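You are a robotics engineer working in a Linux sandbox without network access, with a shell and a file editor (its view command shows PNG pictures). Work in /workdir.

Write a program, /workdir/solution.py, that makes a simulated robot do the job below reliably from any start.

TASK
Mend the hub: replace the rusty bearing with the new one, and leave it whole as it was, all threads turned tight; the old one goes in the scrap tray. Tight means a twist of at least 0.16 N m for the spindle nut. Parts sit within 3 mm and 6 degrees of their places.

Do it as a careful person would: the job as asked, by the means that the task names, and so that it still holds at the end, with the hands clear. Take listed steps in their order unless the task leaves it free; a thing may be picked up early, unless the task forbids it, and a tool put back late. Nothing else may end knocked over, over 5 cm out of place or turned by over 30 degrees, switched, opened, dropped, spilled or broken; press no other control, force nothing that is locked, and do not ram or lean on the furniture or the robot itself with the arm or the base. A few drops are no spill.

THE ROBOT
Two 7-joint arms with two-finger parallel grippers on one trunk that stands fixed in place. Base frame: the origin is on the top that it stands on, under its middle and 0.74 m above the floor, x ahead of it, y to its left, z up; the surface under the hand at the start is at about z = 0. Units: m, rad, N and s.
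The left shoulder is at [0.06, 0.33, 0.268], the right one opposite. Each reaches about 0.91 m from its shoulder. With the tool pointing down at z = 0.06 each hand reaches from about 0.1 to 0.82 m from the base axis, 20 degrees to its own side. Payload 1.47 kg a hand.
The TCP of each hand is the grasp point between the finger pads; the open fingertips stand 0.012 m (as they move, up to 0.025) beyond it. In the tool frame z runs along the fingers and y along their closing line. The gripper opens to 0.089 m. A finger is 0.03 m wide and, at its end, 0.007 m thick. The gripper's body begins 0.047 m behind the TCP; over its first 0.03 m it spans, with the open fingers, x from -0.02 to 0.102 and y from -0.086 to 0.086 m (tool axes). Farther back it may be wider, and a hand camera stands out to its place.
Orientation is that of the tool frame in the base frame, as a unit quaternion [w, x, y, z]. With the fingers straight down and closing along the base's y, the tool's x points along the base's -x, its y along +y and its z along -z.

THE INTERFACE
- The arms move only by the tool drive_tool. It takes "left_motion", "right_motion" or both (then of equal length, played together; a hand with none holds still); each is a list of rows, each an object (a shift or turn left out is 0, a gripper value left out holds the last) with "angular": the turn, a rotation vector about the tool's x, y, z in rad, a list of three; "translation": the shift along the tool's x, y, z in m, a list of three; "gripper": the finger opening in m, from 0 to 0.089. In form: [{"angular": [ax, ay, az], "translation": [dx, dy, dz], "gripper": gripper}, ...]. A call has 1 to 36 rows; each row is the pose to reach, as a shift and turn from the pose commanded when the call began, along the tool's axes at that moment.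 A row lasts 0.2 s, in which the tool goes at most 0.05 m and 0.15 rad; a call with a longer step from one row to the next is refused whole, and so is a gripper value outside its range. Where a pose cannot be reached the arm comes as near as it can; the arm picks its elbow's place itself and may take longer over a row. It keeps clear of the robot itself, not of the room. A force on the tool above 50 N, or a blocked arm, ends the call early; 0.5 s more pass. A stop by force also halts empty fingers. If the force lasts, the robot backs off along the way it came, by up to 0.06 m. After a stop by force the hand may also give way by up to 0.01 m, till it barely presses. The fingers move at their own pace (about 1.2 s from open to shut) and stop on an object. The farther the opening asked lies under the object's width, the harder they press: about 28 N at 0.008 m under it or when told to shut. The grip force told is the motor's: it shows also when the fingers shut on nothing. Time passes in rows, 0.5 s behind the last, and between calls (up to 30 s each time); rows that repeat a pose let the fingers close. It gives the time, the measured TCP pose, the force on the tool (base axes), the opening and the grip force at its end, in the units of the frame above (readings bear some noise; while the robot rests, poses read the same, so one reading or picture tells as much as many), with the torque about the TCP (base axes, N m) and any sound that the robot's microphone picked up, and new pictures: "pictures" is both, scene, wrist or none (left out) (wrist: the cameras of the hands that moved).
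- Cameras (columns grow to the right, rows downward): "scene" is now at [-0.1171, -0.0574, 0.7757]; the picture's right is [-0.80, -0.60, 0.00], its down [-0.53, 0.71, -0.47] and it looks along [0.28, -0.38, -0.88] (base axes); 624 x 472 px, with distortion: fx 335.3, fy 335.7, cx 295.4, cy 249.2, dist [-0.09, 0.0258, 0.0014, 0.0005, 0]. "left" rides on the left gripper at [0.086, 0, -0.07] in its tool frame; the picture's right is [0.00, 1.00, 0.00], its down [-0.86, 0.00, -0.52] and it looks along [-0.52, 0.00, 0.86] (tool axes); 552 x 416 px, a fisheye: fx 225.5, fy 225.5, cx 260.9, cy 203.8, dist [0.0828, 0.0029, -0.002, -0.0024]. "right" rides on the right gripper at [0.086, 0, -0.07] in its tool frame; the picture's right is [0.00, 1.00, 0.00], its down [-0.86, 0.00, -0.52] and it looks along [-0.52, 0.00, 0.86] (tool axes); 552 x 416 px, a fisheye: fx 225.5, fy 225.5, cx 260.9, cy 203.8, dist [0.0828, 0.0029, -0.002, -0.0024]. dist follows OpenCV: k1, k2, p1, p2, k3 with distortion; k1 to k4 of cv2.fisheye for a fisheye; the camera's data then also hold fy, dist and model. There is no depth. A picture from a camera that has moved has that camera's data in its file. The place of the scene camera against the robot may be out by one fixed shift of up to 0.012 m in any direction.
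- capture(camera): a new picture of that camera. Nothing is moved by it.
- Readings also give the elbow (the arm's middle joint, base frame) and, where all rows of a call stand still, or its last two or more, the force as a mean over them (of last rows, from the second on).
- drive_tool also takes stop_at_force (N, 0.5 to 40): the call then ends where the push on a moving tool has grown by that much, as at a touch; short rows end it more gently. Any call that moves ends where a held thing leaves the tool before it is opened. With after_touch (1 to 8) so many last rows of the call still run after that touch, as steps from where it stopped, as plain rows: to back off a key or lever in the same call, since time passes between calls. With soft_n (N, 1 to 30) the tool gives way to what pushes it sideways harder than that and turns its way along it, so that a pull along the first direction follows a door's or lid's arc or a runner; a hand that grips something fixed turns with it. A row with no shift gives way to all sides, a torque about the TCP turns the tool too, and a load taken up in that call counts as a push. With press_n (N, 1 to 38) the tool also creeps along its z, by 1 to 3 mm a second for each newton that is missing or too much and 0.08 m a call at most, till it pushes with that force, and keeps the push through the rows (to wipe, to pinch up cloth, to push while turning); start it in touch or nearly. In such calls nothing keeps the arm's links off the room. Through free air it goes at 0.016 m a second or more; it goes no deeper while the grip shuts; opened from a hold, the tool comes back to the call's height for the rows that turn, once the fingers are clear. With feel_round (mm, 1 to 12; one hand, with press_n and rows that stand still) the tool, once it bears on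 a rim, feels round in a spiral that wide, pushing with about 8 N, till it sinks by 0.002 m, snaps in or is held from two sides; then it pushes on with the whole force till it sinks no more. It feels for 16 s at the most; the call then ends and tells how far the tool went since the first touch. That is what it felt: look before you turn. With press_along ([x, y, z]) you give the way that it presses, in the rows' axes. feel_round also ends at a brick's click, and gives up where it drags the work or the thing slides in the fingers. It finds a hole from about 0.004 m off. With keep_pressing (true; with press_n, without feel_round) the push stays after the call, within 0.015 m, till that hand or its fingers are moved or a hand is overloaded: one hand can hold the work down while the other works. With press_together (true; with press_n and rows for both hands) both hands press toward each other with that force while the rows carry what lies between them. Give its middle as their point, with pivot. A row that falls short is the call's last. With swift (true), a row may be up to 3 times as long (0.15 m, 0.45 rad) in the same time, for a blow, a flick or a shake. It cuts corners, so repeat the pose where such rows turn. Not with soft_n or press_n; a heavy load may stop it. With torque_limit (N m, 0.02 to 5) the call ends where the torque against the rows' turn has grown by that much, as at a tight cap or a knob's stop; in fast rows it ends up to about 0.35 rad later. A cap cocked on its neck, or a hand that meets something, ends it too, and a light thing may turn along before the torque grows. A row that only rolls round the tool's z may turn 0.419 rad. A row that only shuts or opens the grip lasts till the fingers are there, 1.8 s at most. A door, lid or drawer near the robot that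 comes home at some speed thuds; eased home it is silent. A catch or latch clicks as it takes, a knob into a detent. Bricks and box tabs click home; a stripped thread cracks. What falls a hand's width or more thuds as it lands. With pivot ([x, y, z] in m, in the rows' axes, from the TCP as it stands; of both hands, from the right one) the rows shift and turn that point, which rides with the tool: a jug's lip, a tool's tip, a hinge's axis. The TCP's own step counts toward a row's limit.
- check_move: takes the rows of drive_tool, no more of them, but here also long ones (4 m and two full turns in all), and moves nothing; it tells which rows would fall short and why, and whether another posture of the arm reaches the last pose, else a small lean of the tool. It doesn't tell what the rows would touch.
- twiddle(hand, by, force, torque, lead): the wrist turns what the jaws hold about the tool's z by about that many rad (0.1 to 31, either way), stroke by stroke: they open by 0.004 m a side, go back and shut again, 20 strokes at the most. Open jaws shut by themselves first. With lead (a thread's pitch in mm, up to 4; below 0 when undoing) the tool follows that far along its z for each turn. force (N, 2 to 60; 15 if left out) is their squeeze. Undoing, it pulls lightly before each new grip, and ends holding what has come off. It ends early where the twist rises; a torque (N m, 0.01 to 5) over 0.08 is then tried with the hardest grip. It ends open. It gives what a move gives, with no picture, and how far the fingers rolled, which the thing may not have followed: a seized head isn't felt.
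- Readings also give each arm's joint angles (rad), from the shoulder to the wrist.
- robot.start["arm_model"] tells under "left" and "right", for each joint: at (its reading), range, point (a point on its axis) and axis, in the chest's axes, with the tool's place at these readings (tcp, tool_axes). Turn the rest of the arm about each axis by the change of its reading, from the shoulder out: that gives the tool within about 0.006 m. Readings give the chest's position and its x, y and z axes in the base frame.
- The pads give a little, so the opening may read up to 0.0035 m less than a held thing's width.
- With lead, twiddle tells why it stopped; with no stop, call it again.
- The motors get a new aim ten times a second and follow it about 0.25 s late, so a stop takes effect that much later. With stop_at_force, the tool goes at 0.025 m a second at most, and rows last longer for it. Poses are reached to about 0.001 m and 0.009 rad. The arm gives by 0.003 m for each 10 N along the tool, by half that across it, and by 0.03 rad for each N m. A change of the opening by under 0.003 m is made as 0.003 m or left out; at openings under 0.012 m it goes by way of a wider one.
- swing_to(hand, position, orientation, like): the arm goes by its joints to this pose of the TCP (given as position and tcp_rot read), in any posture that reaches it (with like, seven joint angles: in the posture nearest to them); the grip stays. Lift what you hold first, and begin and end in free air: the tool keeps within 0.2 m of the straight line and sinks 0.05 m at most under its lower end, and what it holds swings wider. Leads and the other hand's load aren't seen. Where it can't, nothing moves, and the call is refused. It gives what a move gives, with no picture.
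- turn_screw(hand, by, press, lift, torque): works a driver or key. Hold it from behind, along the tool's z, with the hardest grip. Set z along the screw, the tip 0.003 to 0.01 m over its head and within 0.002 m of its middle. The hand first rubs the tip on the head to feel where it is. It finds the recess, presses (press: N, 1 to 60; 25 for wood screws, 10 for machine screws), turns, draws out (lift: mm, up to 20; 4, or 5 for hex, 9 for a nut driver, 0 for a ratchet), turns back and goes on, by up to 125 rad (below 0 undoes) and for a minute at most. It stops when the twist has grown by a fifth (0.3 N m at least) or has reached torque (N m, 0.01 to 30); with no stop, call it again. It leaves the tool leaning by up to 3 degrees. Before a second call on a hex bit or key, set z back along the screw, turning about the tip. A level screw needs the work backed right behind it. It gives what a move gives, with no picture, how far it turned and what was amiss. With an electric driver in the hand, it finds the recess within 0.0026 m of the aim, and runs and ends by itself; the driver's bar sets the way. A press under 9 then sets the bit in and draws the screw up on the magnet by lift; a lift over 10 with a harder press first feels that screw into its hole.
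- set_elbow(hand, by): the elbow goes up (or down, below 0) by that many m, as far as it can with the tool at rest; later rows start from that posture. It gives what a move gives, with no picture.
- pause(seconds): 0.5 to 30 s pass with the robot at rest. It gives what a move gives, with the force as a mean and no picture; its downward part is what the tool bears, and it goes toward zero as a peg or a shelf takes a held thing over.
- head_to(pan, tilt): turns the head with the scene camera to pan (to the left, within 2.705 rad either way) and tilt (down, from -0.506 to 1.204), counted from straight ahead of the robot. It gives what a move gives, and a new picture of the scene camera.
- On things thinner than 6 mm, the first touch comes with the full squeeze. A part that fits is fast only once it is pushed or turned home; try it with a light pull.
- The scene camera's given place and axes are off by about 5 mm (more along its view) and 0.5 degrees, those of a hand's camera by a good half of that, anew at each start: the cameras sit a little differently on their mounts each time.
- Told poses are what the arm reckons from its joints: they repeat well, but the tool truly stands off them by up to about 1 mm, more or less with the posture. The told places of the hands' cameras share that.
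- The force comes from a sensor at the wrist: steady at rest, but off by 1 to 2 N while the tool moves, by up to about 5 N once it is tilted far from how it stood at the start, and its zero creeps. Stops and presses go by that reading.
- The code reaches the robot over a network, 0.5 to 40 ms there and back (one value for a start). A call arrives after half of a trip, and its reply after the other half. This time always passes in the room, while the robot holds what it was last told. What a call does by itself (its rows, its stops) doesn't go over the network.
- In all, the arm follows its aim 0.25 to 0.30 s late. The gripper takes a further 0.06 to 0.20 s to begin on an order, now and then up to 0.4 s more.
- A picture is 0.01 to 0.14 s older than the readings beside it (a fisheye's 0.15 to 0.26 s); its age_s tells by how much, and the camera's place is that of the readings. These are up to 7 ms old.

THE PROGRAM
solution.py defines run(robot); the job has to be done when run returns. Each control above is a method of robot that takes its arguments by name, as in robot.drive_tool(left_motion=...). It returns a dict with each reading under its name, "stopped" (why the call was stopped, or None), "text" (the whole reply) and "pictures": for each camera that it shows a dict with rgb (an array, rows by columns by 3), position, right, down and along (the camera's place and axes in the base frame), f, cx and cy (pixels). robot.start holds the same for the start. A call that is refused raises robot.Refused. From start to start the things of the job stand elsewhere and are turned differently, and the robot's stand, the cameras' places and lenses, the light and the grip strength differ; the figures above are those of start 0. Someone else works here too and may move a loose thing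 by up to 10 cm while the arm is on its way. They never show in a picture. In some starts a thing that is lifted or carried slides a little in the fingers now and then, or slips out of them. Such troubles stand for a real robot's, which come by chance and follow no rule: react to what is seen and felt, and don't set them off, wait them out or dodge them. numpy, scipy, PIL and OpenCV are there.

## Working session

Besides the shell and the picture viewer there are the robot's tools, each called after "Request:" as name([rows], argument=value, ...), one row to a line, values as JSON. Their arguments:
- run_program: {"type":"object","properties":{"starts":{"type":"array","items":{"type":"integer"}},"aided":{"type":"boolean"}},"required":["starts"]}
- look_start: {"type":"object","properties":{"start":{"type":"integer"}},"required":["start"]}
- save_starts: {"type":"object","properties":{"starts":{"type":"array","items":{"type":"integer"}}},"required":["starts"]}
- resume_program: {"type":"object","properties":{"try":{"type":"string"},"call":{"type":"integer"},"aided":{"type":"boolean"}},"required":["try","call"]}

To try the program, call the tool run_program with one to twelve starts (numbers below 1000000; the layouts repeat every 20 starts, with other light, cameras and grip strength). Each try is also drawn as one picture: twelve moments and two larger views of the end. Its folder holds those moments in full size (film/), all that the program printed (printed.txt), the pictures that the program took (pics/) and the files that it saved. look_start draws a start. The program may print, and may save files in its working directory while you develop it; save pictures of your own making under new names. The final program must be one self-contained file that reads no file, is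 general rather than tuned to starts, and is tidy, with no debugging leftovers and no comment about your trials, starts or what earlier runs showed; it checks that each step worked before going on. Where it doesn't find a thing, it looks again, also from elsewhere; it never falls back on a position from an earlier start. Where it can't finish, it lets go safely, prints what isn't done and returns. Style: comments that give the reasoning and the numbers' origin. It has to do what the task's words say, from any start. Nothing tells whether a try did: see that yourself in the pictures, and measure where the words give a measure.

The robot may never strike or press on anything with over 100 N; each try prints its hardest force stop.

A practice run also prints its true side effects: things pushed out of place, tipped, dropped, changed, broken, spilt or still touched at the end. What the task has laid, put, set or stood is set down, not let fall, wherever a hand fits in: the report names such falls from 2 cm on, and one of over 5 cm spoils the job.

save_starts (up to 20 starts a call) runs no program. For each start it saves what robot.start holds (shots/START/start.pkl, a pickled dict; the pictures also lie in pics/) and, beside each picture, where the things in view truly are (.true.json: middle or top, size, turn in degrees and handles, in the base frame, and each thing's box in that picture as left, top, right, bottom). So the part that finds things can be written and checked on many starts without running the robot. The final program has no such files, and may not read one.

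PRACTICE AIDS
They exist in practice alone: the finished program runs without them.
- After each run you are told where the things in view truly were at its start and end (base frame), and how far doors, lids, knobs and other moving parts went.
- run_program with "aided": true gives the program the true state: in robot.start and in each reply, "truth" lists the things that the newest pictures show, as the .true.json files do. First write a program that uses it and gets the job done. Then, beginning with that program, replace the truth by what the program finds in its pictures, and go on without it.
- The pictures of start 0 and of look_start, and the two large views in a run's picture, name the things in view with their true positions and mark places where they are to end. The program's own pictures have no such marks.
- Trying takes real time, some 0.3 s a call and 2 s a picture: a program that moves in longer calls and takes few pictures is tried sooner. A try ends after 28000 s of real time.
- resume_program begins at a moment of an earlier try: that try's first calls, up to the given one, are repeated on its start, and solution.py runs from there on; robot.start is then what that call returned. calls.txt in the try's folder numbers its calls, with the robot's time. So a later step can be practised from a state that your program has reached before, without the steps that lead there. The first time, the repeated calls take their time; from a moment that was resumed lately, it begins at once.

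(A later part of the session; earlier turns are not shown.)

```bash
cd /workdir && cat src/e_job.py | sed -n 1,380p
```

```text
# ---------------------------------------------------------------------------------------------
# The job
# ---------------------------------------------------------------------------------------------

LOOK_HEIGHT = 0.085     # of the fingertips for a look at a loose part: above the tallest one
HOVER = 0.008           # of a part's foot above the spindle's end
LEANS = np.linspace(-1.4, NEW_GRIP.lean, 12)    # at which the palm and the camera can be clear of the bench
DARING = 0.85           # the most of the gaps that is ever given up
TRIES = 8               # at each step
FORCE_LIMIT = 40.0      # push fits take up to 35 N; the robot stops at 50 N
TWIST = 0.26            # the 0.16 N m asked for, and enough more to cover the sensor's noise and creep
# For pressing a part home: the jaws' opening, and the height on the part at which the fingertips bear.
# At 18 mm the fingers' links stand straight, so the push does not spread them. The hub body's rim is
# too narrow for them: they bear on its shoulder instead, closed round its neck.
PRESSES = {BODY: (0.049, 0.054), OUTER: (0.028, OUTER.height), RETAINER: (0.018, RETAINER.height),
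           CAP: (0.0, CAP.height)}
# Where to try a part next when it catches on an edge of the spindle, in mm along the heading and across it.
# Across it the jaws have centred the part.
RETRIES = np.array([(0, 0), (0, 0), (1.2, 0), (-1.2, 0), (0, 1), (0, -1), (2.4, 0), (-2.4, 0), (1.2, 1), (-1.2, -1),
                    (1.2, -1), (-1.2, 1), (3.6, 0), (-3.6, 0)]) / 1000
# How far above its seat a part may come to rest while it is held: the nut on its thread, the snap fits on
# their beads, the hub body on the bearing's rib. Each includes what a slide in the fingers may add unseen.
RESTS = {NUT: 0.0095, RETAINER: 0.005, CAP: 0.006, BODY: 0.014}


def overhead(xy, back=0.0):
    """Poses for a look from above, or from farther back."""
    return np.array([[*(xy - back * unit(heading)), HUB_LOOK, heading, 0] for heading in HEADINGS])


class Job:
    def __init__(self, robot):
        self.bench = Bench()
        self.arms = [Arm(robot, name, self.bench) for name in ('left', 'right')]
        self.arms[0].other, self.arms[1].other = self.arms[::-1]
        self.eyes = Eyes(robot, self.arms, self.bench)
        self.worker = self.active = None    # the arm that works on the hub, and the one now in use
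        self.home = self.sweep = None       # the worker's heading over the hub, and its stroke on the nut
        self.studs = None                   # a heading between the wheel studs as they stood at first
        self.kept = {}                      # part: the spot kept free for it
        self.lanes = np.zeros((0, 4))       # spheres kept free for a leaning hand
        self.shunned = []                   # spots that the held part has failed to get to
        self.lost = None                    # a part that has to be looked for
        self.tries = 0                      # that have failed at the present step

    # ----- choosing arms, grips and places -----

    def use(self, arm):
        arm.other.rest()
        self.active = arm
        return arm

    def choose_worker(self):
        """Choose the arm with the most room at the hub, and the middle and length of its strokes on the nut.
        Gives that room."""
        bench, choices = self.bench, []
        for arm in self.arms:
            away = bench.hub - arm.chain.base
            body = self.room_at_hub(arm, grip_on(BODY), BODY.headings(bench.plate)).max()
            nut = self.room_at_hub(arm, grip_on(NUT), HEADINGS)
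            for flats in 2, 1:
                # To either side, in steps of 15 degrees: half a stroke, and up to 30 degrees to meet the flats.
                span = 2 * flats + 2
                for heading, room in zip(HEADINGS, np.min([np.roll(nut, k) for k in range(-span, span + 1)], 0)):
                    # Of equal ones: long strokes, the last joint and the reach near their middles.
                    strain = abs(wrap(heading - bearing_of(away))) + 5 * abs(norm(away) - 0.47) - 5 * flats
                    choices.append((min(room, body) - 0.001 * strain, min(room, body), arm, heading, flats * np.pi / 3))
        _, room, self.worker, self.home, self.sweep = max(choices, key=lambda choice: (choice[1] >= 0, choice[0]))
        return room

    def room_at_hub(self, arm, grip, headings):
        poses = grip.pose(self.bench.hub, grip.part.seat, headings)
        return arm.rate(poses, self.clearing(grip.part), opening=grip.opening, skip=('hub',))

    @staticmethod
    def clearing(part):
        """How far a part must rise from its seat to be clear of the hub."""
        return (RETAINER.seat + RETAINER.height if part is CAP else SPINDLE_TOP) + HOVER - part.seat

    @staticmethod
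    def room_on_bench(arm, grip, xy, headings=HEADINGS):
        """The room to take or leave a part at places xy, for each heading."""
        xy = np.asarray(xy)[..., None, :]
        poses = grip.pose(xy, grip.drop, np.broadcast_to(headings, xy.shape[:-2] + headings.shape))
        return arm.rate(poses, LOOK_HEIGHT - grip.tips, opening=grip.opening, skip=(grip.part,))

    def room_to_take(self, arm, grip):
        return self.room_on_bench(arm, grip, self.bench.loose[grip.part], self.bench.headings(grip)).max()

    def choose_spot(self, part, uses):
        """A free spot near the hub at which each (arm, grip) of 'uses' has room."""
        bench = self.bench
        span = np.arange(-0.7, 0.7, 0.016)
        xy = bench.hub + np.stack(np.meshgrid(span, span), -1).reshape(-1, 2)
        xy = xy[xy[:, 0] > -0.08 - 0.6 * bench.daring]      # behind the trunk, an arm may find no way
        for arm, _ in uses:
            xy = xy[np.abs(norm(xy - arm.chain.base) - 0.48) < 0.3]
        kept = [(*at, other.radius + 0.01) for other, at in self.kept.items() if other is not part]
        taken = np.r_[self.lanes[:, [0, 1, 3]], np.reshape(kept, (-1, 3))]
        gap = (norm(xy[:, None] - taken[:, :2]) - taken[:, 2]).min(1, initial=1)
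        gap = np.minimum(gap, bench.floor_gap(xy, skip=(uses[0][1].part,))) - part.radius
        xy, gap = xy[gap > 0.008], gap[gap > 0.008]
        # Costs are in metres of carrying. Free bench around a part is worth a longer way, and so is room
        # for the arm. Behind the trunk or the leaflet is far, whatever the distance.
        way = np.dstack([np.linspace(bench.hub, xy, 12, axis=1), np.full((len(xy), 12), 0.05)])
        detour = 0.5 * (bench.leaflet_gap(way).min(1) < 0.02) + 1.0 * (xy[:, 0] < -0.08)
        cost = norm(xy - bench.hub) + 4 * np.maximum(0.04 - gap, 0) + detour
        cost += sum(0.5 * (norm(xy - at) < 0.05) for at in self.shunned)
        best, best_cost = None, np.inf
        for batch in np.array_split(np.argsort(cost), 1 + len(xy) // 24):
            if not len(batch) or cost[batch[0]] > best_cost - 0.02:
                break
            room = np.full(len(batch), 0.012)
            for arm, grip in uses:
                if (room > 0).any():
                    # The second best heading counts, so that the part may end a little off the spot.
                    rooms = self.room_on_bench(arm, grip, xy[batch[room > 0]], HEADINGS[::2])
                    room[room > 0] = np.minimum(room[room > 0], np.sort(rooms, -1)[:, -2])
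            total = np.where(room > 0.001, cost[batch] + 0.0015 * (1 / np.maximum(room, 0.001) - 1 / 0.012), np.inf)
            if total.min() < best_cost:
                best, best_cost = xy[batch[total.argmin()]], total.min()
        if best is None:
            raise Cramped(f'there is no free spot for the {part.name}')
        return best

    def choose_parking(self, arm, then):
        """The grip with which to set the held part down, and the spot. A tipped part is turned as near
        upright as there is room for: from within about 40 degrees it falls onto its foot when let go."""
        grips, owner = [arm.grip], NEW if arm.grip.part is RUSTY else arm.grip.part     # the bearings share a spot
        if arm.grip.tilt:
            grips = sorted(map(arm.grip.leaning, LEANS), key=lambda grip: abs(grip.tilt))
        for grip in grips:
            uses, spot = [(arm, grip)] + [then] * bool(then), self.kept.get(owner)
            if (spot is not None and not self.shunned and self.bench.floor_gap(spot) > owner.radius
                    and min(self.room_on_bench(*use, spot).max() for use in uses) > 0.002):
                return grip, spot
            with suppress(Cramped):
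                return grip, self.choose_spot(owner, uses)
        raise Cramped(f'there is no free spot for the {arm.grip.part.name}')

    def ways_to_take(self, part):
        """The arms and grips that have room at a loose part, the best first. An upright hand is best for an
        upright part; a tipped one is righted the better, the farther the hand can lean the other way afterwards."""
        ways, tipped = [], self.bench.tipped.get(part, 0.0)
        for arm, lean, tilt in product(self.arms, (0.0, 0.35, NEW_GRIP.lean, -0.25), {tipped, -tipped}):
            grip = grip_on(part, lean, tilt)
            handicap = -2 * abs(lean - LEANS[0 if tilt > 0 else -1]) if tilt else bool(lean) + (lean < 0)
            room = self.room_to_take(arm, grip)
            ways.append((min(room, 0.008) - 0.002 * (handicap + (arm is not self.worker)), room, arm, grip))
        return [(arm, grip) for _, room, arm, grip in sorted(ways, key=lambda way: -way[0]) if room >= 0]

    def keep_room(self):
        """Before the bench fills up, keep free what the exchange of the bearings and the hub body need."""
        bench, arm = self.bench, self.worker
        fitted, bench.fitted = bench.fitted, []
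        try:
            self.keep_lane(NEW_GRIP, bench.hub, NEW.seat, self.room_at_hub(arm, NEW_GRIP, HEADINGS))
            room = self.room_on_bench(arm, NEW_GRIP, bench.loose[NEW])
            self.keep_lane(NEW_GRIP, bench.loose[NEW], 0.0, room)
            uses = [(arm.other, grip_on(RUSTY))] * (not self.tray_poses(arm, RUSTY_GRIP)[1].max() > 0)
            if room.max() < 0.002:
                uses += self.ways_to_take(NEW)[:1]
            if uses:
                spot = self.kept[NEW] = self.choose_spot(NEW, [(arm, NEW_GRIP)] + uses)
                self.keep_lane(NEW_GRIP, spot, 0.0, self.room_on_bench(arm, NEW_GRIP, spot))
        finally:
            bench.fitted = fitted
        self.kept[BODY] = self.choose_spot(BODY, [(arm, grip_on(BODY))])

    def keep_lane(self, grip, xy, foot_z, rooms):
        """Keep the space under a leaning hand free, at the heading that has most room itself and to its sides."""
        beside = (np.roll(rooms, 1) + np.roll(rooms, -1)).clip(-0.01)
        pose = grip.pose(xy, foot_z, HEADINGS[(rooms + 0.1 * beside).argmax()])
        hand = hand_spheres(grip.opening)
        hand = np.c_[hand[:, :3] @ hand_axes(pose[3], pose[4]).T + pose[:3], hand[:, 3]]
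        self.lanes = np.r_[self.lanes, hand[hand[:, 2] - hand[:, 3] < BODY.height + 0.01]]

    # ----- on the bench -----

    def find(self, part):
        """Look for a lost part from above its last place, then wherever the head sees something unknown,
        and last on the spindle, where one ring is easily taken for another."""
        bench, last, best = self.bench, self.bench.loose[part], 0.0

        def places():
            yield last
            self.active.rest()
            yield from self.eyes.strays(self.eyes.sweep(), last, 0.5, 2 * part.radius, skip=(part,))
        for xy in places():
            for back, arm in product((0.0, 0.06, -0.07, 0.12), (self.worker, self.worker.other)):
                if arm.rate(overhead(xy, back), 0.0).max() > 0.002:
                    with suppress(Cramped):
                        self.use(arm).travel(arm.best(overhead(xy, back), 0.0), opening=0.089)
                        best = max(best, self.eyes.spot(self.eyes.look(arm), part, xy, max(best, SEEN)))
                        break
            if best > SURE:
                return
        if norm(last - bench.hub) < 0.04 and self.check_top(part) is not None:
            bench.place(part, None)
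        elif not best:
            raise Lost(part, 'is not to be found')

    def pick(self, arm, grip):
        """Look at a loose part from close by, and take it if it lies as expected. Gives whether it was taken."""
        part, bench, eyes = grip.part, self.bench, self.eyes
        expected, rise, free = bench.loose[part], LOOK_HEIGHT - grip.tips, dict(opening=grip.opening, skip=(part,))
        poses = self.use(arm).best(grip.pose(expected, 0.0, bench.headings(grip)), rise, **free)
        heading = arm.travel(lifted(poses, rise), depth=rise, **free)[3]
        view = eyes.look(arm)
        if not eyes.spot(view, part, expected):
            raise Lost(part)
        xy, turn = bench.loose[part], min(wrap(bench.headings(grip) - heading), key=abs)
        eyes.review(view, xy, skip=(part,))
        if arm.name not in eyes.sightings and not bench.tipped.get(part):
            bench.loose[part], _ = eyes.study(arm, Shape([part]), xy, LOOK_HEIGHT + 0.025, heading)
            return False
        pose = grip.pose(xy, bench.floor(xy), heading + turn)
        if (norm(xy - expected) > 0.008 or abs(turn) > 0.3 or bench.tipped.get(part, 0.0) != abs(grip.tilt)
                or arm.rate(pose, rise, **free) < -0.003):
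            return False
        arm.line(lifted(pose, rise), hold=1)
        if arm.touch(pose, 0.005, step=0.005, force=3):
            raise Trouble(f'the fingers met something beside the {part.name}')
        # On a thin part the told height is not enough: feel for the bench. The tips reach farther as they close.
        if grip.tips < 0.0015 and arm.touch(pose, -0.008, step=0.001, force=2):
            pose[2] = arm.tcp[2] + grip.tips + (tip_reach(part.width) - tip_reach(arm.width)) * np.cos(grip.lean)
        arm.line(pose, step=0.004, hold=1)
        # The jaws centre the part between them; across them it stays where it was seen.
        off = np.r_[xy - (arm.tcp + arm.axes @ grip.foot)[:2], 0] @ arm.axes * [1, 0, 1]
        arm.close(replace(grip, foot=tuple(grip.foot + off)))
        del bench.loose[part]
        bench.tipped.pop(part, None)
        arm.line(lifted(pose, 0.02), step=0.01)
        if grip.tilt:
            arm.line(lifted(pose, LOOK_HEIGHT))
        return True

    def fetch(self, arm, grip):
        """Get a part into a grip. If it lies otherwise, or that grip has no room, it first goes to a free spot."""
        part = grip.part
        for _ in range(12):
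            for holder in self.arms:
                if holder.grip:
                    self.park(holder, then=(arm, grip))
            direct = self.bench.tipped.get(part, 0.0) == grip.tilt and self.room_to_take(arm, grip) > 0.001
            ways = [(arm, grip)] if direct else self.ways_to_take(part)
            if not ways:
                # With nothing more to dare, it may have been seen in a wrong place.
                raise Cramped(f'no hand has room at the {part.name}') if self.bench.daring < DARING else Lost(part)
            if self.pick(*ways[0]) and ways[0] == (arm, grip):
                return
        raise Trouble(f'the {part.name} does not stay as it is seen')

    def set_down(self, arm, pose):
        """Lower the held part to a pose till it stands, however it may have slid. Let go and lift the hand off."""
        grip, part = arm.grip, arm.grip.part
        arm.line(lifted(pose, np.clip(grip.depth, 0.015, 0.04)), step=0.01, hold=1)
        if not arm.touch(pose, -0.018, step=0.0016):
            raise Trouble(f'the {part.name} finds nothing to stand on')
        self.bench.loose[part], self.bench.spin[part] = (arm.tcp + arm.axes @ grip.foot)[:2], pose[3]
        if grip.tilt:
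            self.bench.tipped[part] = 0.0
        arm.release()
        arm.line(lifted(pose, grip.depth + 0.012), step=0.02)

    def park(self, arm, then=None):
        """Set the held part down on a free spot, where the (arm, grip) 'then' can take it again."""
        part, bench = self.use(arm).grip.part, self.bench
        for _ in range(3):
            grip, spot = self.choose_parking(arm, then)
            arm.grip = grip
            self.shunned.append(spot)
            poses = arm.best(grip.pose(spot, grip.drop, HEADINGS), LOOK_HEIGHT, opening=grip.opening)
            pose = lifted(arm.travel(lifted(poses, 0.04), depth=0.04, opening=grip.opening), -0.04)
            self.eyes.review(self.eyes.look(arm), spot)
            if bench.floor_gap(spot) > part.radius and arm.rate(pose, 0.04, opening=grip.opening) > -0.003:
                self.set_down(arm, pose)
                return self.shunned.clear()
        raise Trouble(f'no spot stays free for the {part.name}')

    # ----- the scrap tray -----

    def tray_poses(self, arm, grip):
        """Poses that hold a part just over the tray's floor, and their room. A part held upright may also
        go in a little tilted, which shifts the wrist by up to 8 cm when the tray is too near or too far."""
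        tray, poses = self.bench.tray, []
        for tilt in (0.0,) if grip.lean else (0.0, 0.16, 0.32):
            tilted = replace(grip, lean=grip.lean + tilt)
            foot_z = TRAY_FLOOR + max(tilted.drop, grip.part.radius * np.sin(tilt))
            for shift in (0.0, 0.018) if grip.lean else (0.0,):
                # A leaning hand has its camera low in front, so it may stand off toward that side.
                poses.append(tilted.pose(tray[:2] + shift * unit(HEADINGS + tray[2]), foot_z, HEADINGS + tray[2]))
        poses = np.concatenate(poses)
        return poses, arm.rate(poses, 0.06, opening=grip.opening, skip=(grip.part,)) - 0.01 * (poses[:, 4] - grip.lean)

    def scrap(self):
        """Bring the rusty bearing from the spindle into the tray, by way of the bench if need be."""
        bench, eyes = self.bench, self.eyes
        if RUSTY in bench.fitted:
            self.take_off(RUSTY)
        for _ in range(5):
            xy = bench.loose.get(RUSTY)
            if xy is not None and square_gap(xy, bench.tray[:2], bench.tray[2]) < TRAY_HALF - 0.015:
                return
            arm = next((arm for arm in self.arms if arm.grip), None)
            if arm is None or self.tray_poses(arm, arm.grip)[1].max() < 0:
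                arm = max(self.arms, key=lambda arm: self.tray_poses(arm, grip_on(RUSTY))[1].max())
                self.fetch(arm, grip_on(RUSTY, tilt=bench.tipped.get(RUSTY, 0.0)))      # scrap may lie as it likes
            poses, room = self.tray_poses(arm, arm.grip)
            if room.max() < 0:
                raise Cramped('no hand has room in the tray')
            poses, expected = poses[np.argsort(-room)[:3]][np.sort(-room)[:3] <= 0], bench.tray
            pose = lifted(arm.travel(lifted(poses, 0.09), depth=0.09, opening=arm.grip.opening), -0.09)
            if not eyes.spot_tray(eyes.look(arm)):
                eyes.survey_tray(eyes.sweep())
            if norm(bench.tray[:2] - expected[:2]) < 0.007 and abs(wrap(bench.tray[2] - expected[2], np.pi / 2)) < 0.15:
                pose[:2] += bench.tray[:2] - expected[:2]
                self.set_down(arm, pose)
                arm.line(lifted(pose, 0.09))
                if not eyes.spot(eyes.look(arm), RUSTY, bench.loose[RUSTY]):
                    raise Lost(RUSTY)
        raise Trouble('the rusty bearing is not in the tray')

    # ----- on the spindle -----

    def over_spindle(self, grip, rise):
        """Bring the worker's hand over the hub. Gives the heading that it has there."""
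        arm, part = self.use(self.worker), grip.part
        poses = grip.pose(self.bench.hub, part.seat, [self.home] if part is NUT else part.headings(self.studs))
        poses = arm.best(poses, rise, near=self.home, opening=grip.opening, skip=('hub',))
        return arm.travel(lifted(poses, rise), depth=rise, opening=grip.opening, skip=('hub',))[3]

    def check_top(self, part):
        """How far the top part sits above its seat, or None if it is not there. What seems amiss is looked at
        from a second side. The pictures tell the height to 3 mm."""
        arm, rises = self.use(self.worker), []
        for turn in 0.0, 1.0, -1.0:
            if turn or not self.at_hub(arm):
                arm.travel(arm.best(overhead(self.bench.hub), 0.0, near=self.home + turn), opening=0.089)
            rise = self.eyes.rise_of(arm, part)
            if rise is not None and rise < 0.0035:
                return 0.0
            rises += [rise] * (rise is not None)
            if len(rises) > 1:
                break
        return min(rises, default=None)

    def at_hub(self, arm):
        return norm(arm.tcp[:2] - self.bench.hub) < 0.04

    def threaded(self, arm, grip):
        """Whether a part in that grip is round the spindle."""
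        foot = arm.tcp + arm.axes @ grip.foot
        return norm(foot[:2] - self.bench.hub) < 0.01 and foot[2] < SPINDLE_TOP - 0.002

    def take_off(self, part):
        """Take the top part off the spindle, and hold it above."""
        arm, bench = self.worker, self.bench
        grip = {RUSTY: RUSTY_GRIP, NEW: replace(RUSTY_GRIP, part=NEW), WASHER: WASHER_GRIP}.get(part, grip_on(part))
        clear = max(self.clearing(part), 0.04)
        self.over_spindle(grip, clear)
        # Before any mishap it is known to be seated. Every third try goes by that too, in case the pictures mislead.
        rise = (self.check_top(part) or 0.0) * bool(self.tries % 3)
        if part is OUTER:
            rise = max(0.0, rise - 0.012)   # a deeper hold is a firmer one
        heading = self.over_spindle(grip, clear)
        if part is NUT:
            heading += wrap(bench.spin[NUT] - heading + self.sweep / 2, np.pi / 3) - self.sweep / 2
        pose = grip.pose(bench.hub, part.seat, heading)
        arm.line(lifted(pose, clear), hold=1)
        zero = arm.force
        if arm.touch(pose, rise, step=0.005, force=4):
            raise Trouble(f'the fingers met something beside the {part.name}')
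        arm.close(grip)
        if part is NUT:
            pose = self.unscrew(pose, rise)
            bench.hub = pose[:2]    # as felt, which is surer than as seen
            self.eyes.calibrate(arm, bench.hub, 0.0002)
```

```bash
cd /workdir && cat src/e_job.py | sed -n 380,700p
```

```text
            self.eyes.calibrate(arm, bench.hub, 0.0002)
        self.draw_off(pose, zero)
        bench.fitted.remove(part)
        self.eyes.check_grip(arm)

    def draw_off(self, pose, zero):
        """Lift the held part clear of the spindle, pulling harder where it clings."""
        arm, grip, part = self.worker, self.worker.grip, self.worker.grip.part
        weight, regrips = 6.5 if part is BODY else 1.0, 3 * (part is OUTER)
        for rise, step in (0.012, 0.0015), (self.clearing(part), 0.004):
            while arm.tcp[2] < pose[2] + rise - 0.002 and arm.touch(pose, rise, step, force=weight + 4):
                start = arm.tcp[2]
                for pull in arm.strain(pose, -1, zero):
                    if pull > FORCE_LIMIT:
                        arm.ease(pose)
                        arm.release()
                        raise Trouble(f'the {part.name} is stuck')
                    if pull < weight + 2 and arm.tcp[2] > start + 0.003:
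                        break
                    # So short a hold creeps from about 17 N on: take hold again before it is lost.
                    if regrips and pull > 17 and arm.tcp[2] > pose[2] + 0.004:
                        arm.ease(pose)
                        arm.release()
                        arm.line(pose, step=0.004, hold=1)
                        arm.close(grip)
                        regrips -= 1
                        break

    def stroke(self, pose, angle, **options):
        """Turn the held nut from a pose along its thread. Gives the pose reached and whether the twist stopped it."""
        end = pose + [0, 0, PITCH * angle / (2 * np.pi), angle, 0]
        stopped = self.worker.line(end, hold=1, **options)
        if stopped:
            end = pose + (end - pose) * wrap(self.worker.pose[3] - pose[3]) / angle
        return end, stopped

    def regrip(self, pose, turn):
        """Let go of the nut, turn the hand back and grip again. The side force that the nut had put on the
        hand points to the spindle's axis, so the hand also moves that way, by two thirds of what it gave."""
        arm, grip, held = self.worker, self.worker.grip, self.worker.force
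        arm.release()
        pose = pose + [*np.clip(0.0001 * (held - arm.force)[:2], -0.0007, 0.0007), 0, turn, 0]
        arm.line(pose, hold=1)
        arm.close(grip)
        return pose

    def unscrew(self, pose, rise):
        """Undo the nut, held at a rise over its seat's pose, till a light pull lifts it. Gives that pose, as turned."""
        arm, seat_z, pose = self.worker, pose[2], lifted(pose, rise)
        for _ in np.arange(0, 7 * 2 * np.pi, self.sweep):
            pose, blocked = self.stroke(pose, self.sweep, torque_limit=1.0)
            if blocked:
                arm.release()
                raise Trouble('the nut does not turn')
            # The thread is about four turns long, so pulling is of no use before the third.
            if pose[2] - seat_z > 2.9 * PITCH:
                height = arm.tcp[2]
                arm.line(np.r_[pose[:2], height + 0.004, pose[3:]], hold=2)
                if arm.tcp[2] > height + 0.002:
                    return np.r_[pose[:2], seat_z, pose[3:]]
                arm.line(pose)
            pose = self.regrip(pose, -self.sweep)
        arm.release()
        raise Trouble('the nut does not come off')

    def put_on(self):
        """Fit the part that the worker holds."""
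        arm, bench, part = self.worker, self.bench, self.worker.grip.part
        rise = self.clearing(part)
        heading = self.over_spindle(arm.grip, rise + 0.012)     # it may have slid down in the fingers
        if part is NUT:
            heading += self.sweep / 2
        for shift in RETRIES:
            self.eyes.check_grip(arm)
            if part is NUT:
                self.gauge_nut(heading)
            pose = arm.grip.pose(bench.hub + turned(shift, heading), part.seat, heading)
            arm.line(lifted(pose, rise), hold=1)
            zero = arm.force
            if self.slide_on(pose, zero):
                break
            arm.ease(pose)
            self.draw_off(pose, zero)
        else:
            raise Trouble(f'the {part.name} does not go onto the spindle')
        if part is NUT:
            self.screw_on(np.r_[pose[:2], arm.tcp[2] - 0.001, pose[3:]], pose[2])
        arm.release()
        bench.fitted.append(part)
        bench.spin[part] = arm.pose[3]
        arm.line(np.r_[arm.tcp[:2], pose[2] + max(rise, 0.04), arm.pose[3:]], step=0.015)

    def gauge_nut(self, heading):
        """The nut sinks only 4 mm before its thread takes, which is too little to tell by the pictures' height.
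        So feel where its foot is, on the spindle's end with the bore to one side."""
        arm = self.worker
        pose = arm.grip.pose(self.bench.hub + 0.006 * unit(heading), SPINDLE_TOP, heading)
        arm.line(lifted(pose, HOVER), hold=1)
        if arm.touch(pose, -0.006):
            arm.grip = arm.grip.slid(arm.tcp[2] - pose[2])
        arm.line(np.r_[pose[:2], arm.tcp[2] + HOVER, pose[3:]])

    def slide_on(self, pose, zero):
        """Lower the held part as far as it goes in the fingers. True if that is far enough."""
        arm, part = self.worker, self.worker.grip.part
        rest, shifts = RESTS.get(part, 0.0025), 0
        while arm.touch(pose, -0.012):
            above, load = arm.tcp[2] - pose[2], arm.force - zero
            if above < rest and (above < 0.0025 or norm(load[:2]) < 1.2):
                return True
            if norm(load[:2]) >= 1.2 and shifts < 5:
                # The spindle, or the chamfer at its end, pushes the part toward its axis.
                pose[:2], shifts = pose[:2] + 0.0005 * load[:2] / norm(load[:2]), shifts + 1
                continue
            if above < rest:
                return True
            if part in (NUT, RETAINER, CAP) or part.seat + above > SPINDLE_TOP - 0.002:
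                return False
            if part is OUTER and part.seat + above < OUTER.seat + OUTER.height:
                return self.push_in(pose, zero)
            stalls = 0
            while stalls < 5:
                before = arm.tcp[2]
                arm.wring(pose, 5.0, 0.12 if arm.grip.lean else 0.2, spiral=0.0005 * stalls)
                if arm.tcp[2] - pose[2] < 0.0008 or (arm.tcp[2] < before - 0.001 and abs(arm.force[2] - zero[2]) < 1):
                    break
                stalls = stalls + 1 if arm.tcp[2] > before - 0.0004 else 0
            else:
                return arm.tcp[2] - pose[2] < max(rest, 0.006)      # it may have slid in the fingers
        raise Trouble(f'the {part.name} finds no seat')

    def push_in(self, pose, zero):
        """Push the outer bearing, a sliding fit, as far in as the grip bears. The fingertips do the rest."""
        arm = self.worker
        for push in arm.strain(pose, 1, zero):
            left = arm.tcp[2] - pose[2]
            if left < 0.001 or push > 22:
                arm.ease(pose)
                return left < 0.015

    def screw_on(self, pose, seat_z):
        """Run the held nut down its thread and tighten it."""
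        arm = self.worker
        zero = arm.torque[2]
        for _ in np.arange(0, 8 * 2 * np.pi, self.sweep):
            # Slow rows, as the stop comes late and the seat is stiff (1.5 N m / rad).
            end, seated = self.stroke(pose, -self.sweep, turn=0.085, torque_limit=0.12)
            pose = np.r_[end[:2], max(end[2], seat_z), end[3:]]
            if seated or arm.torque[2] - zero > 0.12:
                for _ in range(25):
                    if arm.torque[2] - zero > TWIST:
                        print(f'The nut is tight, at {arm.torque[2] - zero:.2f} N m.')
                        return
                    pose = pose - [0, 0, 0, 0.02, 0]
                    arm.line(pose, hold=2)
            back = wrap(self.home - pose[3]) + self.sweep / 2
            pose = self.regrip(pose, back - wrap(back, np.pi / 3))
        raise Trouble('the nut does not get tight')

    def press_home(self, part):
        """Press a fitted part down with the ends of the fingers."""
        arm = self.worker
        opening, height = PRESSES[part]
        pose = np.array([*self.bench.hub, part.seat + height + tip_reach(opening), arm.pose[3], 0])
        clear, slack = max(0.012, SPINDLE_TOP + 0.006 - part.seat - height), 0.004 * (part is BODY)
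        arm.line(lifted(pose, clear + 0.015))
        arm.jaws(opening + slack)
        arm.line(lifted(pose, clear), hold=1)
        zero, home = arm.force, False
        if there := arm.touch(pose, -0.004):
            if slack:
                arm.line(np.r_[pose[:2], arm.tcp[2] + 0.001, pose[3:]], hold=1)
                arm.jaws(opening - 0.012)
            for push in arm.strain(pose, 1, zero):
                # A snap fit that takes the whole force in silence, and is down, was home already.
                firm = push > (FORCE_LIMIT if part in (CAP, RETAINER) else 24)
                home = 'snap' in arm.heard or firm and arm.tcp[2] - pose[2] < 0.0012
                if home or push > FORCE_LIMIT:
                    break
            arm.ease(pose)
        left = arm.tcp[2] - pose[2]
        if slack:
            arm.jaws(opening + 0.012)
        arm.line(lifted(pose, clear + 0.015), step=0.015)
        if not there:
            raise Lost(part, 'is not on the spindle')
        if not home or abs(left) > 0.003:
            raise Trouble(f'the {part.name} is not home')

    # ----- the steps -----

    def prepare(self):
        bench = self.bench
        self.eyes.survey()
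        for arm in self.arms:
            arm.choose_rests(np.array([bench.hub, bench.tray[:2], *bench.loose.values()]))
        self.choose_worker()
        # The head's view of the hub may be a centimetre off, so the choice is made anew after the close look.
        for _ in self.arms:
            self.eyes.locate_hub(self.use(self.worker), self.home)
            room = self.choose_worker()
            if self.worker is self.active:
                break
        if room < 0:
            raise Cramped('neither arm has room to work on the hub')
        self.studs = bench.spin[BODY]
        self.keep_room()

    def strip(self, part):
        if part in self.bench.fitted:
            self.take_off(part)
        elif not self.worker.grip:
            self.fetch(self.worker, grip_on(part))      # it was dropped, and may be in the way
        self.park(self.worker)

    def refit(self, part):
        if part not in self.bench.fitted:
            self.fetch(self.worker, NEW_GRIP if part is NEW else grip_on(part))
            self.put_on()
        # It is on the spindle after a mishap. The close fits only need pressing; others are fitted anew unless seated.
        elif part in (NUT, RETAINER, CAP) or (self.check_top(part) or 0.0) > (0.02 if part in PRESSES else 0.0):
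            self.take_off(part)
            self.put_on()
        self.kept, self.lanes = {}, self.lanes[:0]      # the bearings are exchanged
        if part in PRESSES:
            self.press_home(part)
        elif (self.check_top(part) or 0.0) > 0.005:
            raise Trouble(f'the {part.name} sits too high')

    def steps(self):
        yield 'find the hub, the new bearing and the tray', self.prepare, ()
        for part in STACK:
            yield f'take off the {part.name}', self.strip, (part,)
        yield 'put the rusty bearing in the tray', self.scrap, ()
        for part in NEW, *reversed(STACK):
            yield f'fit the {part.name}', self.refit, (part,)

    # ----- mishaps -----

    def attempt(self, step, arguments):
        self.bench.daring = 0.0
        for arm in self.arms:
            arm.shyness = GAP_ARM
        for self.tries in range(TRIES):
            try:
                if self.tries:
                    self.recover()
                return step(*arguments)
            except (Trouble, self.eyes.robot.Refused) as trouble:
                self.note(trouble)
                if self.tries == TRIES - 1:
                    raise
                print(f'Trying again: {trouble}.')

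    def note(self, trouble):
        if isinstance(trouble, Cramped):
            self.bench.daring = min(self.bench.daring + 0.3, DARING)
        if isinstance(trouble, Lost):
            arm, part, self.shunned = self.active, trouble.part, []
            if isinstance(trouble, Dropped) and self.threaded(arm, trouble.grip):
                self.bench.place(part, None)
            else:
                self.lost = part
                if part not in self.bench.loose:
                    self.bench.place(part, arm.tcp[:2])
                    self.bench.tipped[part] = 0.0

    def back_off(self):
        """Get the hand up out of wherever it is. A part that is still on the spindle stays there."""
        arm, bench = self.active, self.bench
        if arm.grip and self.threaded(arm, arm.grip):
            bench.place(arm.grip.part, None)
            arm.release()
        elif arm.grip and arm.grip.part in bench.fitted:
            bench.fitted.remove(arm.grip.part)
        pose = pose_of(*arm.aim)
        with suppress(Balked):      # the next travel then finds another way out
            arm.line(lifted(pose, max(0, (HUB_LOOK if self.at_hub(arm) else 0.11) - pose[2])), step=0.01)

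    def recover(self):
        """Back off, and find what was lost: on the spindle or on the bench."""
        if self.active:
            self.back_off()
        if self.lost:
            self.find(self.lost)
            self.lost = None

    def withdraw(self):
        """Set down whatever is still held, and take the hand away."""
        arm = self.active
        for move in self.back_off, lambda: arm.grip and self.park(arm), self.let_go, self.back_off, arm.rest:
            try:
                move()
            except (Trouble, arm.robot.Refused) as trouble:
                print(f'While withdrawing: {trouble}.')

    def let_go(self):
        """For want of a free spot, lower a held part onto whatever is under it."""
        arm = self.active
        if arm.grip and arm.touch(arm.pose, -arm.tcp[2], step=0.004):
            arm.release()


def run(robot):
    job = Job(robot)
    steps = list(job.steps())
    for done, (_, step, arguments) in enumerate(steps):
        try:
            job.attempt(step, arguments)
        except Exception as trouble:    # whatever it is, the hands must not be left holding or pressing
            print(f'Giving up: {trouble}. Not done: ' + '; '.join(name for name, *_ in steps[done:]) + '.')
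            break
    else:
        print('The hub is mended.')
    if job.active:
        job.withdraw()
```

```bash
cd /workdir && cat dev/s214.py; ls runs | tail -20; ls runs/*049* | head -30
```

```text
exec(open('/workdir/dev/mock.py').read().split("if __name__")[0])
np.set_printoptions(suppress=True,linewidth=200,precision=3)
STATE['mock']=True; m=Mock(14); job=Job(Spy(m)); job.attempt(job.prepare,()); b=job.bench; L,R=job.arms
print('leaflet',b.leaflet,m.b.leaflet,'fence',b.fence,b.normals)
loose={BODY:(0.488,0.222),OUTER:(0.292,-0.114),WASHER:(0.151,0.063),NUT:(0.216,-0.353),RETAINER:(0.137,-0.016),CAP:(0.052,-0.122),RUSTY:(0.421,-0.373)}
for B in b,m.b:
    B.fitted=[NEW,SPACER]; B.loose={p:np.array(v) for p,v in loose.items()}
for p,v in loose.items(): m.foot[p]=np.r_[v,0]
m.foot[NEW]=np.r_[b.hub,NEW.seat]; m.yaw[BODY]=b.spin[BODY]=np.radians(-40); b.spin[NUT]=0
q=L.chain.posture(np.array([0.464,0.211,0.168,-0.52,0]))[0]; set_q(L,q); set_q(m.A['left'],q)
for b.daring in 0,0.3,0.6,0.85:
    g=grip_on(BODY); print('daring',b.daring,'here',L.room(L.q),'take',job.room_on_bench(L,g,b.loose[BODY],b.headings(g))*1000,[(a.name,g.lean) for a,g in job.ways_to_take(BODY)])
    rise=LOOK_HEIGHT-g.tips; poses=lifted(g.pose(b.loose[BODY],0,b.headings(g)),rise); q=L.chain.posture(poses)[0]
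    print('  goal room with open jaws, part counted',L.room(q)*1000,'narrow',L.room(q,g.opening)*1000,'skip',L.room(q,skip=(BODY,))*1000)
try: job.attempt(job.refit,(BODY,)); print('OK')
except Trouble as t: print('FAIL',t)
044_start209
044_start210
044_start211
046_start206
046_start209
046_start210
047_start210
048_start210
049_start212
049_start213
049_start214
049_start215
049_start216
049_start217
049_start218
049_start219
049_start221
049_start226
049_start229
049_start230
runs/049_start212:
calls.txt
film
film.png
pics
printed.txt
solution.py

runs/049_start213:
calls.txt
film
film.png
pics
printed.txt
solution.py

runs/049_start214:
calls.txt
film
film.png
pics
printed.txt
solution.py

runs/049_start215:
calls.txt
film
film.png
pics
printed.txt
```

```bash
cd /workdir && cat runs/049_start214/printed.txt | cut -c1-220 | head -30; tail -25 runs/049_start214/calls.txt | cut -c1-260; cat src/d_eyes.py
```

```text
Trying again: the rusty bearing slipped from the fingers.
Trying again: the new bearing slipped from the fingers.
Trying again: the hub body slipped from the fingers.
Trying again: the left arm finds no clear way.
Trying again: the left arm finds no clear way.
Trying again: the left arm finds no clear way.
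Trying again: the left arm finds no clear way.
Trying again: the left arm finds no clear way.
Trying again: the left arm finds no clear way.
Giving up: the left arm finds no clear way. Not done: fit the hub body; fit the outer bearing; fit the washer; fit the spindle nut; fit the nut retainer; fit the grease cap.
401 695.3 s pause
402 695.3 s capture
403 696.6 s drive_tool
404 699.0 s drive_tool
405 700.2 s drive_tool
406 701.5 s drive_tool
407 702.7 s drive_tool
408 704.8 s swing_to
409 706.2 s drive_tool
410 706.9 s drive_tool
411 708.4 s drive_tool
412 709.4 s pause
413 709.4 s capture
414 740.2 s drive_tool
415 741.2 s drive_tool
416 742.2 s drive_tool
417 743.2 s drive_tool
418 744.2 s drive_tool
419 745.2 s drive_tool
420 746.2 s drive_tool
421 746.9 s drive_tool
422 748.1 s swing_to
423 749.5 s swing_to
424 750.8 s swing_to
425 752.0 s swing_to


# ---------------------------------------------------------------------------------------------
# Finding things
# ---------------------------------------------------------------------------------------------

HUB_LOOK = 0.17     # of the TCP for a look at the hub: the fingertips stay 2 cm above the cap
# Outlines score 0.42 to 0.8 on their own part, up to 0.44 half on it, and up to 0.28 on other things.
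SEEN, SURE = 0.31, 0.45
MOUNT_ERROR = np.repeat([0.002, 0.004], 3)      # per axis: the 3 mm and 0.3 degrees that a hand's camera may be off
QUARTER = np.radians(np.arange(0, 90, 5))       # the turns that a square thing can have
ANYWHERE, ON_FLOOR = np.eye(3) * 0.004, np.diag([0.004, 0.004, 0.0007])     # how far a fit may shift


class Eyes:
    def __init__(self, robot, arms, bench):
        self.robot, self.arms, self.bench = robot, arms, bench
        self.mounts = {arm.name: np.zeros(6) for arm in arms}
        self.sightings = {}     # arm's name: those of the one thing that its camera is calibrated on

    def view(self, picture, *mount_and_hand):
        held = [[(*(arm.tcp + arm.axes @ arm.grip.foot + UP * arm.grip.part.height / 2),
                  np.hypot(arm.grip.part.radius, arm.grip.part.height / 2))] for arm in self.arms if arm.grip]
        return View(picture, np.concatenate([TRUNK] + [arm.body() for arm in self.arms] + held), *mount_and_hand)

    def look(self, arm):
        # A picture is up to 0.26 s old, so the hand must have been still for that long.
        arm.read(self.robot.pause(seconds=0.5))
        picture = self.robot.capture(camera=arm.name)['pictures'][arm.name]
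        return self.view(picture, self.mounts[arm.name], (arm.tcp, arm.axes, arm.width))

    def sweep(self):
        """The head's views of the whole bench. Each is about 1.5 rad wide, so they overlap by half."""
        pans = -1.5, -0.75, 0, 0.75, 1.5
        return [self.view(self.robot.head_to(pan=pan, tilt=1.15)['pictures']['scene']) for pan in pans]

    def survey(self):
        """Find the bench, the leaflet, the tray, the hub and the new bearing, each to a centimetre or two."""
        bench = self.bench
        views = self.sweep()
        bench.normals, bench.edges = bench_outline(views)
        views += [self.view(picture) for picture in self.robot.start['pictures'].values()]
        top = TopView(views, *bench.bounds())

        def stands(xy, turn):
            prop, *ends = turned(np.array([(LEAFLET_DEPTH / 2, 0), (0, LEAFLET_HALF), (0, -LEAFLET_HALF)]), turn)
            margins = [bench.inside(xy + prop) - 0.06] + [bench.inside(xy + end) + 0.01 for end in ends]
            return np.minimum.reduce(margins) > 0
        bench.leaflet, _ = top.find(LEAFLET_TEMPLATE, np.radians(np.arange(0, 360, 4)), stands)
        # The bench stands against a wall, which is behind the leaflet.
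        bench.fence = bench.edges + np.where(bench.normals @ unit(bench.leaflet[2]) > 0.5, 0.0, 0.2)
        self.survey_tray(views)
        hub, _ = top.find(HUB_TEMPLATE, QUARTER, lambda xy, _: bench.inside(xy) > 0.04)
        bench.hub, bench.plate = hub[:2], hub[2]
        tops = [TopView([view], *bench.bounds(), 0.003) for view in views]
        template = ((GREEN, -1.0, ring(0.0195, 0.016, 16)), (GREEN, 1.0, ring(0.036, 0.01, 16)))
        free = bench.floor_gap(tops[0].xy, skip=(NEW,)) > 0
        score = np.where(free, np.max([top.response(template) for top in tops], 0), -9)
        bench.loose[NEW] = tops[0].xy[np.unravel_index(score.argmax(), score.shape)]

    def survey_tray(self, views):
        bench, top = self.bench, TopView(views, *self.bench.bounds())
        bench.tray, _ = top.find(TRAY_TEMPLATE, QUARTER, lambda xy, _: bench.inside(xy) > 0.04)

    # ----- calibration -----

    def calibrate(self, arm, xy, doubt):
        """One thing seen from several sides tells both how the camera sits and where it is, which was
        taken to be xy give or take 'doubt'. Gives its xy."""
        sightings, start = self.sightings[arm.name], np.r_[xy, np.zeros(7)]
        spread = np.r_[doubt, doubt, 0.0005, MOUNT_ERROR]

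        def misses(amounts):
            foot, mount = np.split(start + spread * amounts, [3])
            return np.concatenate([seen.misses(foot, mount=mount) for seen in sightings])
        found = start + spread * settle(misses, np.zeros(9), np.concatenate([seen.weights for seen in sightings]))
        self.mounts[arm.name] = found[3:]
        return found[:2]

    def study(self, arm, shape, xy, height, heading):
        """Calibrate an arm's camera on a thing near xy, from around a heading.
        Gives its xy, and the last view in which it was seen or None."""
        view, self.sightings[arm.name] = None, []
        # Where room is short the hand turns less, or stands off: 3 cm aside the thing is still well in view.
        asides = np.outer([0, -0.03, 0.03], unit(bearing_of(xy - arm.chain.base)))
        for turn in 1.5, -1.5, 0.0:
            poses = np.array([[*(xy + aside), height, heading + turn * share, 0]
                              for aside in asides for share in (1, 0.75, 0.5, 0.25)])
            roomy = arm.rate(poses, 0.0) > 0.002
            if roomy.any():
                arm.travel(poses[[roomy.argmax()]], opening=0.089)
                fit = Fit(self.look(arm), shape, [*xy, 0]).search(disc(0.012 if view else 0.028)).refine(ANYWHERE)
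                if fit.score > SEEN:
                    self.sightings[arm.name].append(fit.sighting(1.5))
                    xy = self.calibrate(arm, fit.foot[:2], 0.02)
                    view, view.camera = fit.view, fit.view.camera.mounted(self.mounts[arm.name])
        return xy, view

    @staticmethod
    def spin_of(part, view, shape, foot, shifts=np.zeros((1, 3))):
        """The heading of a corner of the nut, or of a gap between the wheel studs."""
        spins = np.arange(0, 2 * np.pi / part.fold, 0.07)
        fit = best_fit(Fit(view, shape, foot, spins={part: spin}, only=[part]).search(shifts) for spin in spins)
        return fit.spins[part] + rotvec(fit.refine(ON_FLOOR / 4, [UP * 0.1]).axes)[2]

    # ----- the hub -----

    def locate_hub(self, arm, heading):
        bench, shape = self.bench, Shape(self.bench.fitted, spindle=True)
        bench.hub, view = self.study(arm, shape, bench.hub, HUB_LOOK, heading)
        if view is None:
            raise Trouble('the hub is not where it seemed to be')
        # The studs stand on the plate's diagonals.
        bench.plate = bench.spin[BODY] = self.spin_of(BODY, view, shape, [*bench.hub, 0])

    def rise_of(self, arm, part):
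        """How far above its seat a part is on the spindle, as the topmost one. None if it is not there."""
        bench, view, foot = self.bench, self.look(arm), [*self.bench.hub, 0]
        under = [p for p in bench.fitted if p is not part]
        shape = Shape([*under, part], spindle=True)
        rises = np.outer(np.arange(-0.001, SPINDLE_TOP + 0.004 - part.seat, 0.0005), UP)
        if part is NUT:
            bench.spin[NUT] = self.spin_of(NUT, view, shape, foot, rises)
        rise = Fit(view, shape, foot, spins=bench.spin, only=[part]).search(rises).foot[2]
        # One ring is much like another, so the whole hub is laid over the picture with the part and without.
        # The gain is that of 20 points or more if the part is there, and mostly negative if not.
        shapes = Shape([*under, part], spindle=True, rise=rise), Shape(under, spindle=True)
        with_it, without = (Fit(view, whole, foot, spins=bench.spin).search(disc(0.0012, 0.0004)) for whole in shapes)
        return rise if with_it.evidence - without.evidence > 14 else None

    # ----- the hand -----

    def check_grip(self, arm):
        """See whether the held part has slid in the fingers, and allow for that. One picture tells a shift
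        toward the camera badly from a slide; but parts slide straight down, along their weight."""
        grip, view = arm.grip, self.look(arm)
        foot, axes = arm.tcp + arm.axes @ grip.foot, arm.axes @ hand_axes(0.0, grip.lean).T
        still, slid = (Fit(view, Shape([grip.part]), foot, axes, {grip.part: 0.0}) for _ in range(2))
        still.refine(np.eye(3) * 0.0004)
        depth = max(grip.depth, 0.001)
        slid.search(np.outer(np.arange(0, depth, 0.0005), -UP)).refine(np.eye(3) * 0.0004)
        # A part hardly hangs by its very rim, so the longer the slide, the more plainly it has to show.
        slide = foot[2] - slid.foot[2]
        if slide > 0.003 and slid.score > max(still.score + 0.04, SEEN + 0.1 * slide / depth):
            arm.grip = grip.slid(slide)

    # ----- loose things -----

    def strays(self, views, xy, reach, size, skip=()):
        """Places near xy at which pictures show something of about that size that is not known to be there."""
        bench, top = self.bench, TopView(views, xy - reach, xy + reach, 0.004)
        points = np.dstack([top.xy, np.full(top.xy.shape[:2], 0.008)])
        floor = bench.floor(top.xy)
        colour = np.select([floor == TRAY_FLOOR, floor > TRAY_FLOOR], [YELLOW, RED], GREEN)
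        odd, count = np.zeros((2, *floor.shape), np.float32)
        for view in views:
            hues, shown = view.sample(view.hues, points)
            toward = (view.camera.position - points) / (view.camera.position[2] - 0.008)
            # A place counts only where no known thing stands on it or in the line of sight.
            sight = points + np.multiply.outer([0, 0.014, 0.025, 0.04, 0.06, 0.085, 0.11, 0.17, 0.23], toward)
            gaps = bench.gap(sight, skip)
            shown &= (gaps[1:].min(0) > 0) & ((gaps[0] > 0.002) | (floor > TRAY_FLOOR))
            odd += shown * (np.take_along_axis(hues, colour[..., None], -1)[..., 0] < 0.3)
            count += shown
        on_top = (bench.inside(top.xy) > 0.02) & (norm(top.xy[..., None, :] - FEET).min(-1) > FOOT_RADIUS)
        on_top &= norm(top.xy - xy) < reach
        share = cv2.blur(on_top * odd / np.maximum(count, 1), (int(size / top.cell) | 1,) * 2)
        places = []
        while share.max() > 0.2 and len(places) < 6:
            places.append(top.xy[np.unravel_index(share.argmax(), share.shape)])
            share[norm(top.xy - places[-1]) < 0.7 * size] = 0
        return places

    def lying_at(self, view, part, xy):
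        """The best fits of a part that is near xy, however it lies."""
        shape, floor = Shape([part]), self.bench.floor(xy)
        for tilt in np.radians([0, *LYING[part]]):
            fits = []
            for heading in np.radians(np.arange(0, 360, 9)) if 0 < tilt < np.pi else [0.0]:
                axes = rotation(UP * heading) @ rotation([0, tilt, 0])
                foot = np.r_[xy, floor + part.middle(tilt)] - axes[:, 2] * part.height / 2
                fits.append(Fit(view, shape, foot, axes).search(disc(0.008 + 0.5 * part.radius, 0.0012)))
            for fit in sorted(fits, key=lambda fit: -fit.score)[:3]:
                yield fit.refine(ON_FLOOR, [UP * 0.1], fit.foot + fit.axes[:, 2] * part.height / 2)

    def spot(self, view, part, xy, least=SEEN):
        """Find a loose part in a hand's picture, at xy or around. Gives the likeness, or 0 if it is under 'least'."""
        bench, shape = self.bench, Shape([part])

        def likeness(fit):
            middle = fit.foot[:2] + fit.axes[:2, 2] * part.height / 2
            if (any(norm(middle - at) < 0.015 for other, at in bench.loose.items() if other is not part)
                    or bench.gap(np.r_[middle, PLATE_TOP + 0.008], tuple(bench.loose)) < 0.002
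                    or bench.inside(middle) < 0.015):
                return 0.0      # no part can be there
            # What is far off is seen less surely. A part that has not fallen is most likely upright.
            doubt = max(0, norm(middle - xy) - 0.1) + (fit.axes[2, 2] < 0.9) * (0.02 if part in bench.tipped else 0.08)
            return fit.likeness(part) - doubt
        fit = Fit(view, shape, [*xy, bench.floor(xy)]).search(disc(0.016)).refine(ON_FLOOR)
        if likeness(fit) < SURE or part in bench.tipped:
            places = [xy] + self.strays([view], xy, 0.2, 2 * part.radius, skip=(part,))
            fit = max([fit, *(other for place in places for other in self.lying_at(view, part, place))], key=likeness)
        found = likeness(fit)
        if found < least:
            return 0.0
        if part in bench.tipped:
            bench.tipped[part] = 0.0
        if fit.axes[2, 2] < 0.9:
            bench.tipped[part] = round(np.arccos(max(fit.axes[2, 2], -1)), 2)
            bench.spin[part] = bearing_of(fit.axes[:, 2])
        elif part.fold:
            bench.spin[part] = self.spin_of(part, view, shape, fit.foot)
            fit = Fit(view, shape, fit.foot, spins=bench.spin).refine(ON_FLOOR)
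        bench.loose[part] = fit.foot[:2] + fit.axes[:2, 2] * part.height / 2
        return found

    def spot_tray(self, view):
        """Find the tray in a hand's picture, at its place or around. Gives whether it was found."""
        tray = self.bench.tray
        guess, _ = TopView([view], tray[:2] - 0.22, tray[:2] + 0.22).find(TRAY_TEMPLATE, QUARTER, lambda xy, _: True)
        fit = best_fit(Fit(view, TrayShape, [*at[:2], 0], rotation(UP * (at[2] + turn))).search(disc(0.012, 0.0012))
                       for at in (tray, guess) for turn in np.arange(-0.15, 0.16, 0.03)).refine(ON_FLOOR, [UP * 0.05])
        hues, _ = view.sample(view.hues, fit.foot + square(0.045, 0.015) @ fit.axes.T)
        if fit.score < SURE or fit.shown < 0.4 or np.mean(hues[:, YELLOW] > 0.2) < 0.3:
            return False
        self.bench.tray = np.r_[fit.foot[:2], bearing_of(fit.axes[:, 0])]
        return True

    def review(self, view, xy, skip=()):
        """If something unknown shows near xy, someone has moved a thing: see which."""
        bench = self.bench
        if any(norm(place - xy) < 0.1 for place in self.strays([view], xy, 0.13, 0.04)):
            if norm(bench.tray[:2] - xy) < 0.27:
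                self.spot_tray(view)
            for part in [p for p, at in bench.loose.items() if norm(at - xy) < 0.2 and p not in skip]:
                self.spot(view, part, bench.loose[part], SURE)
```

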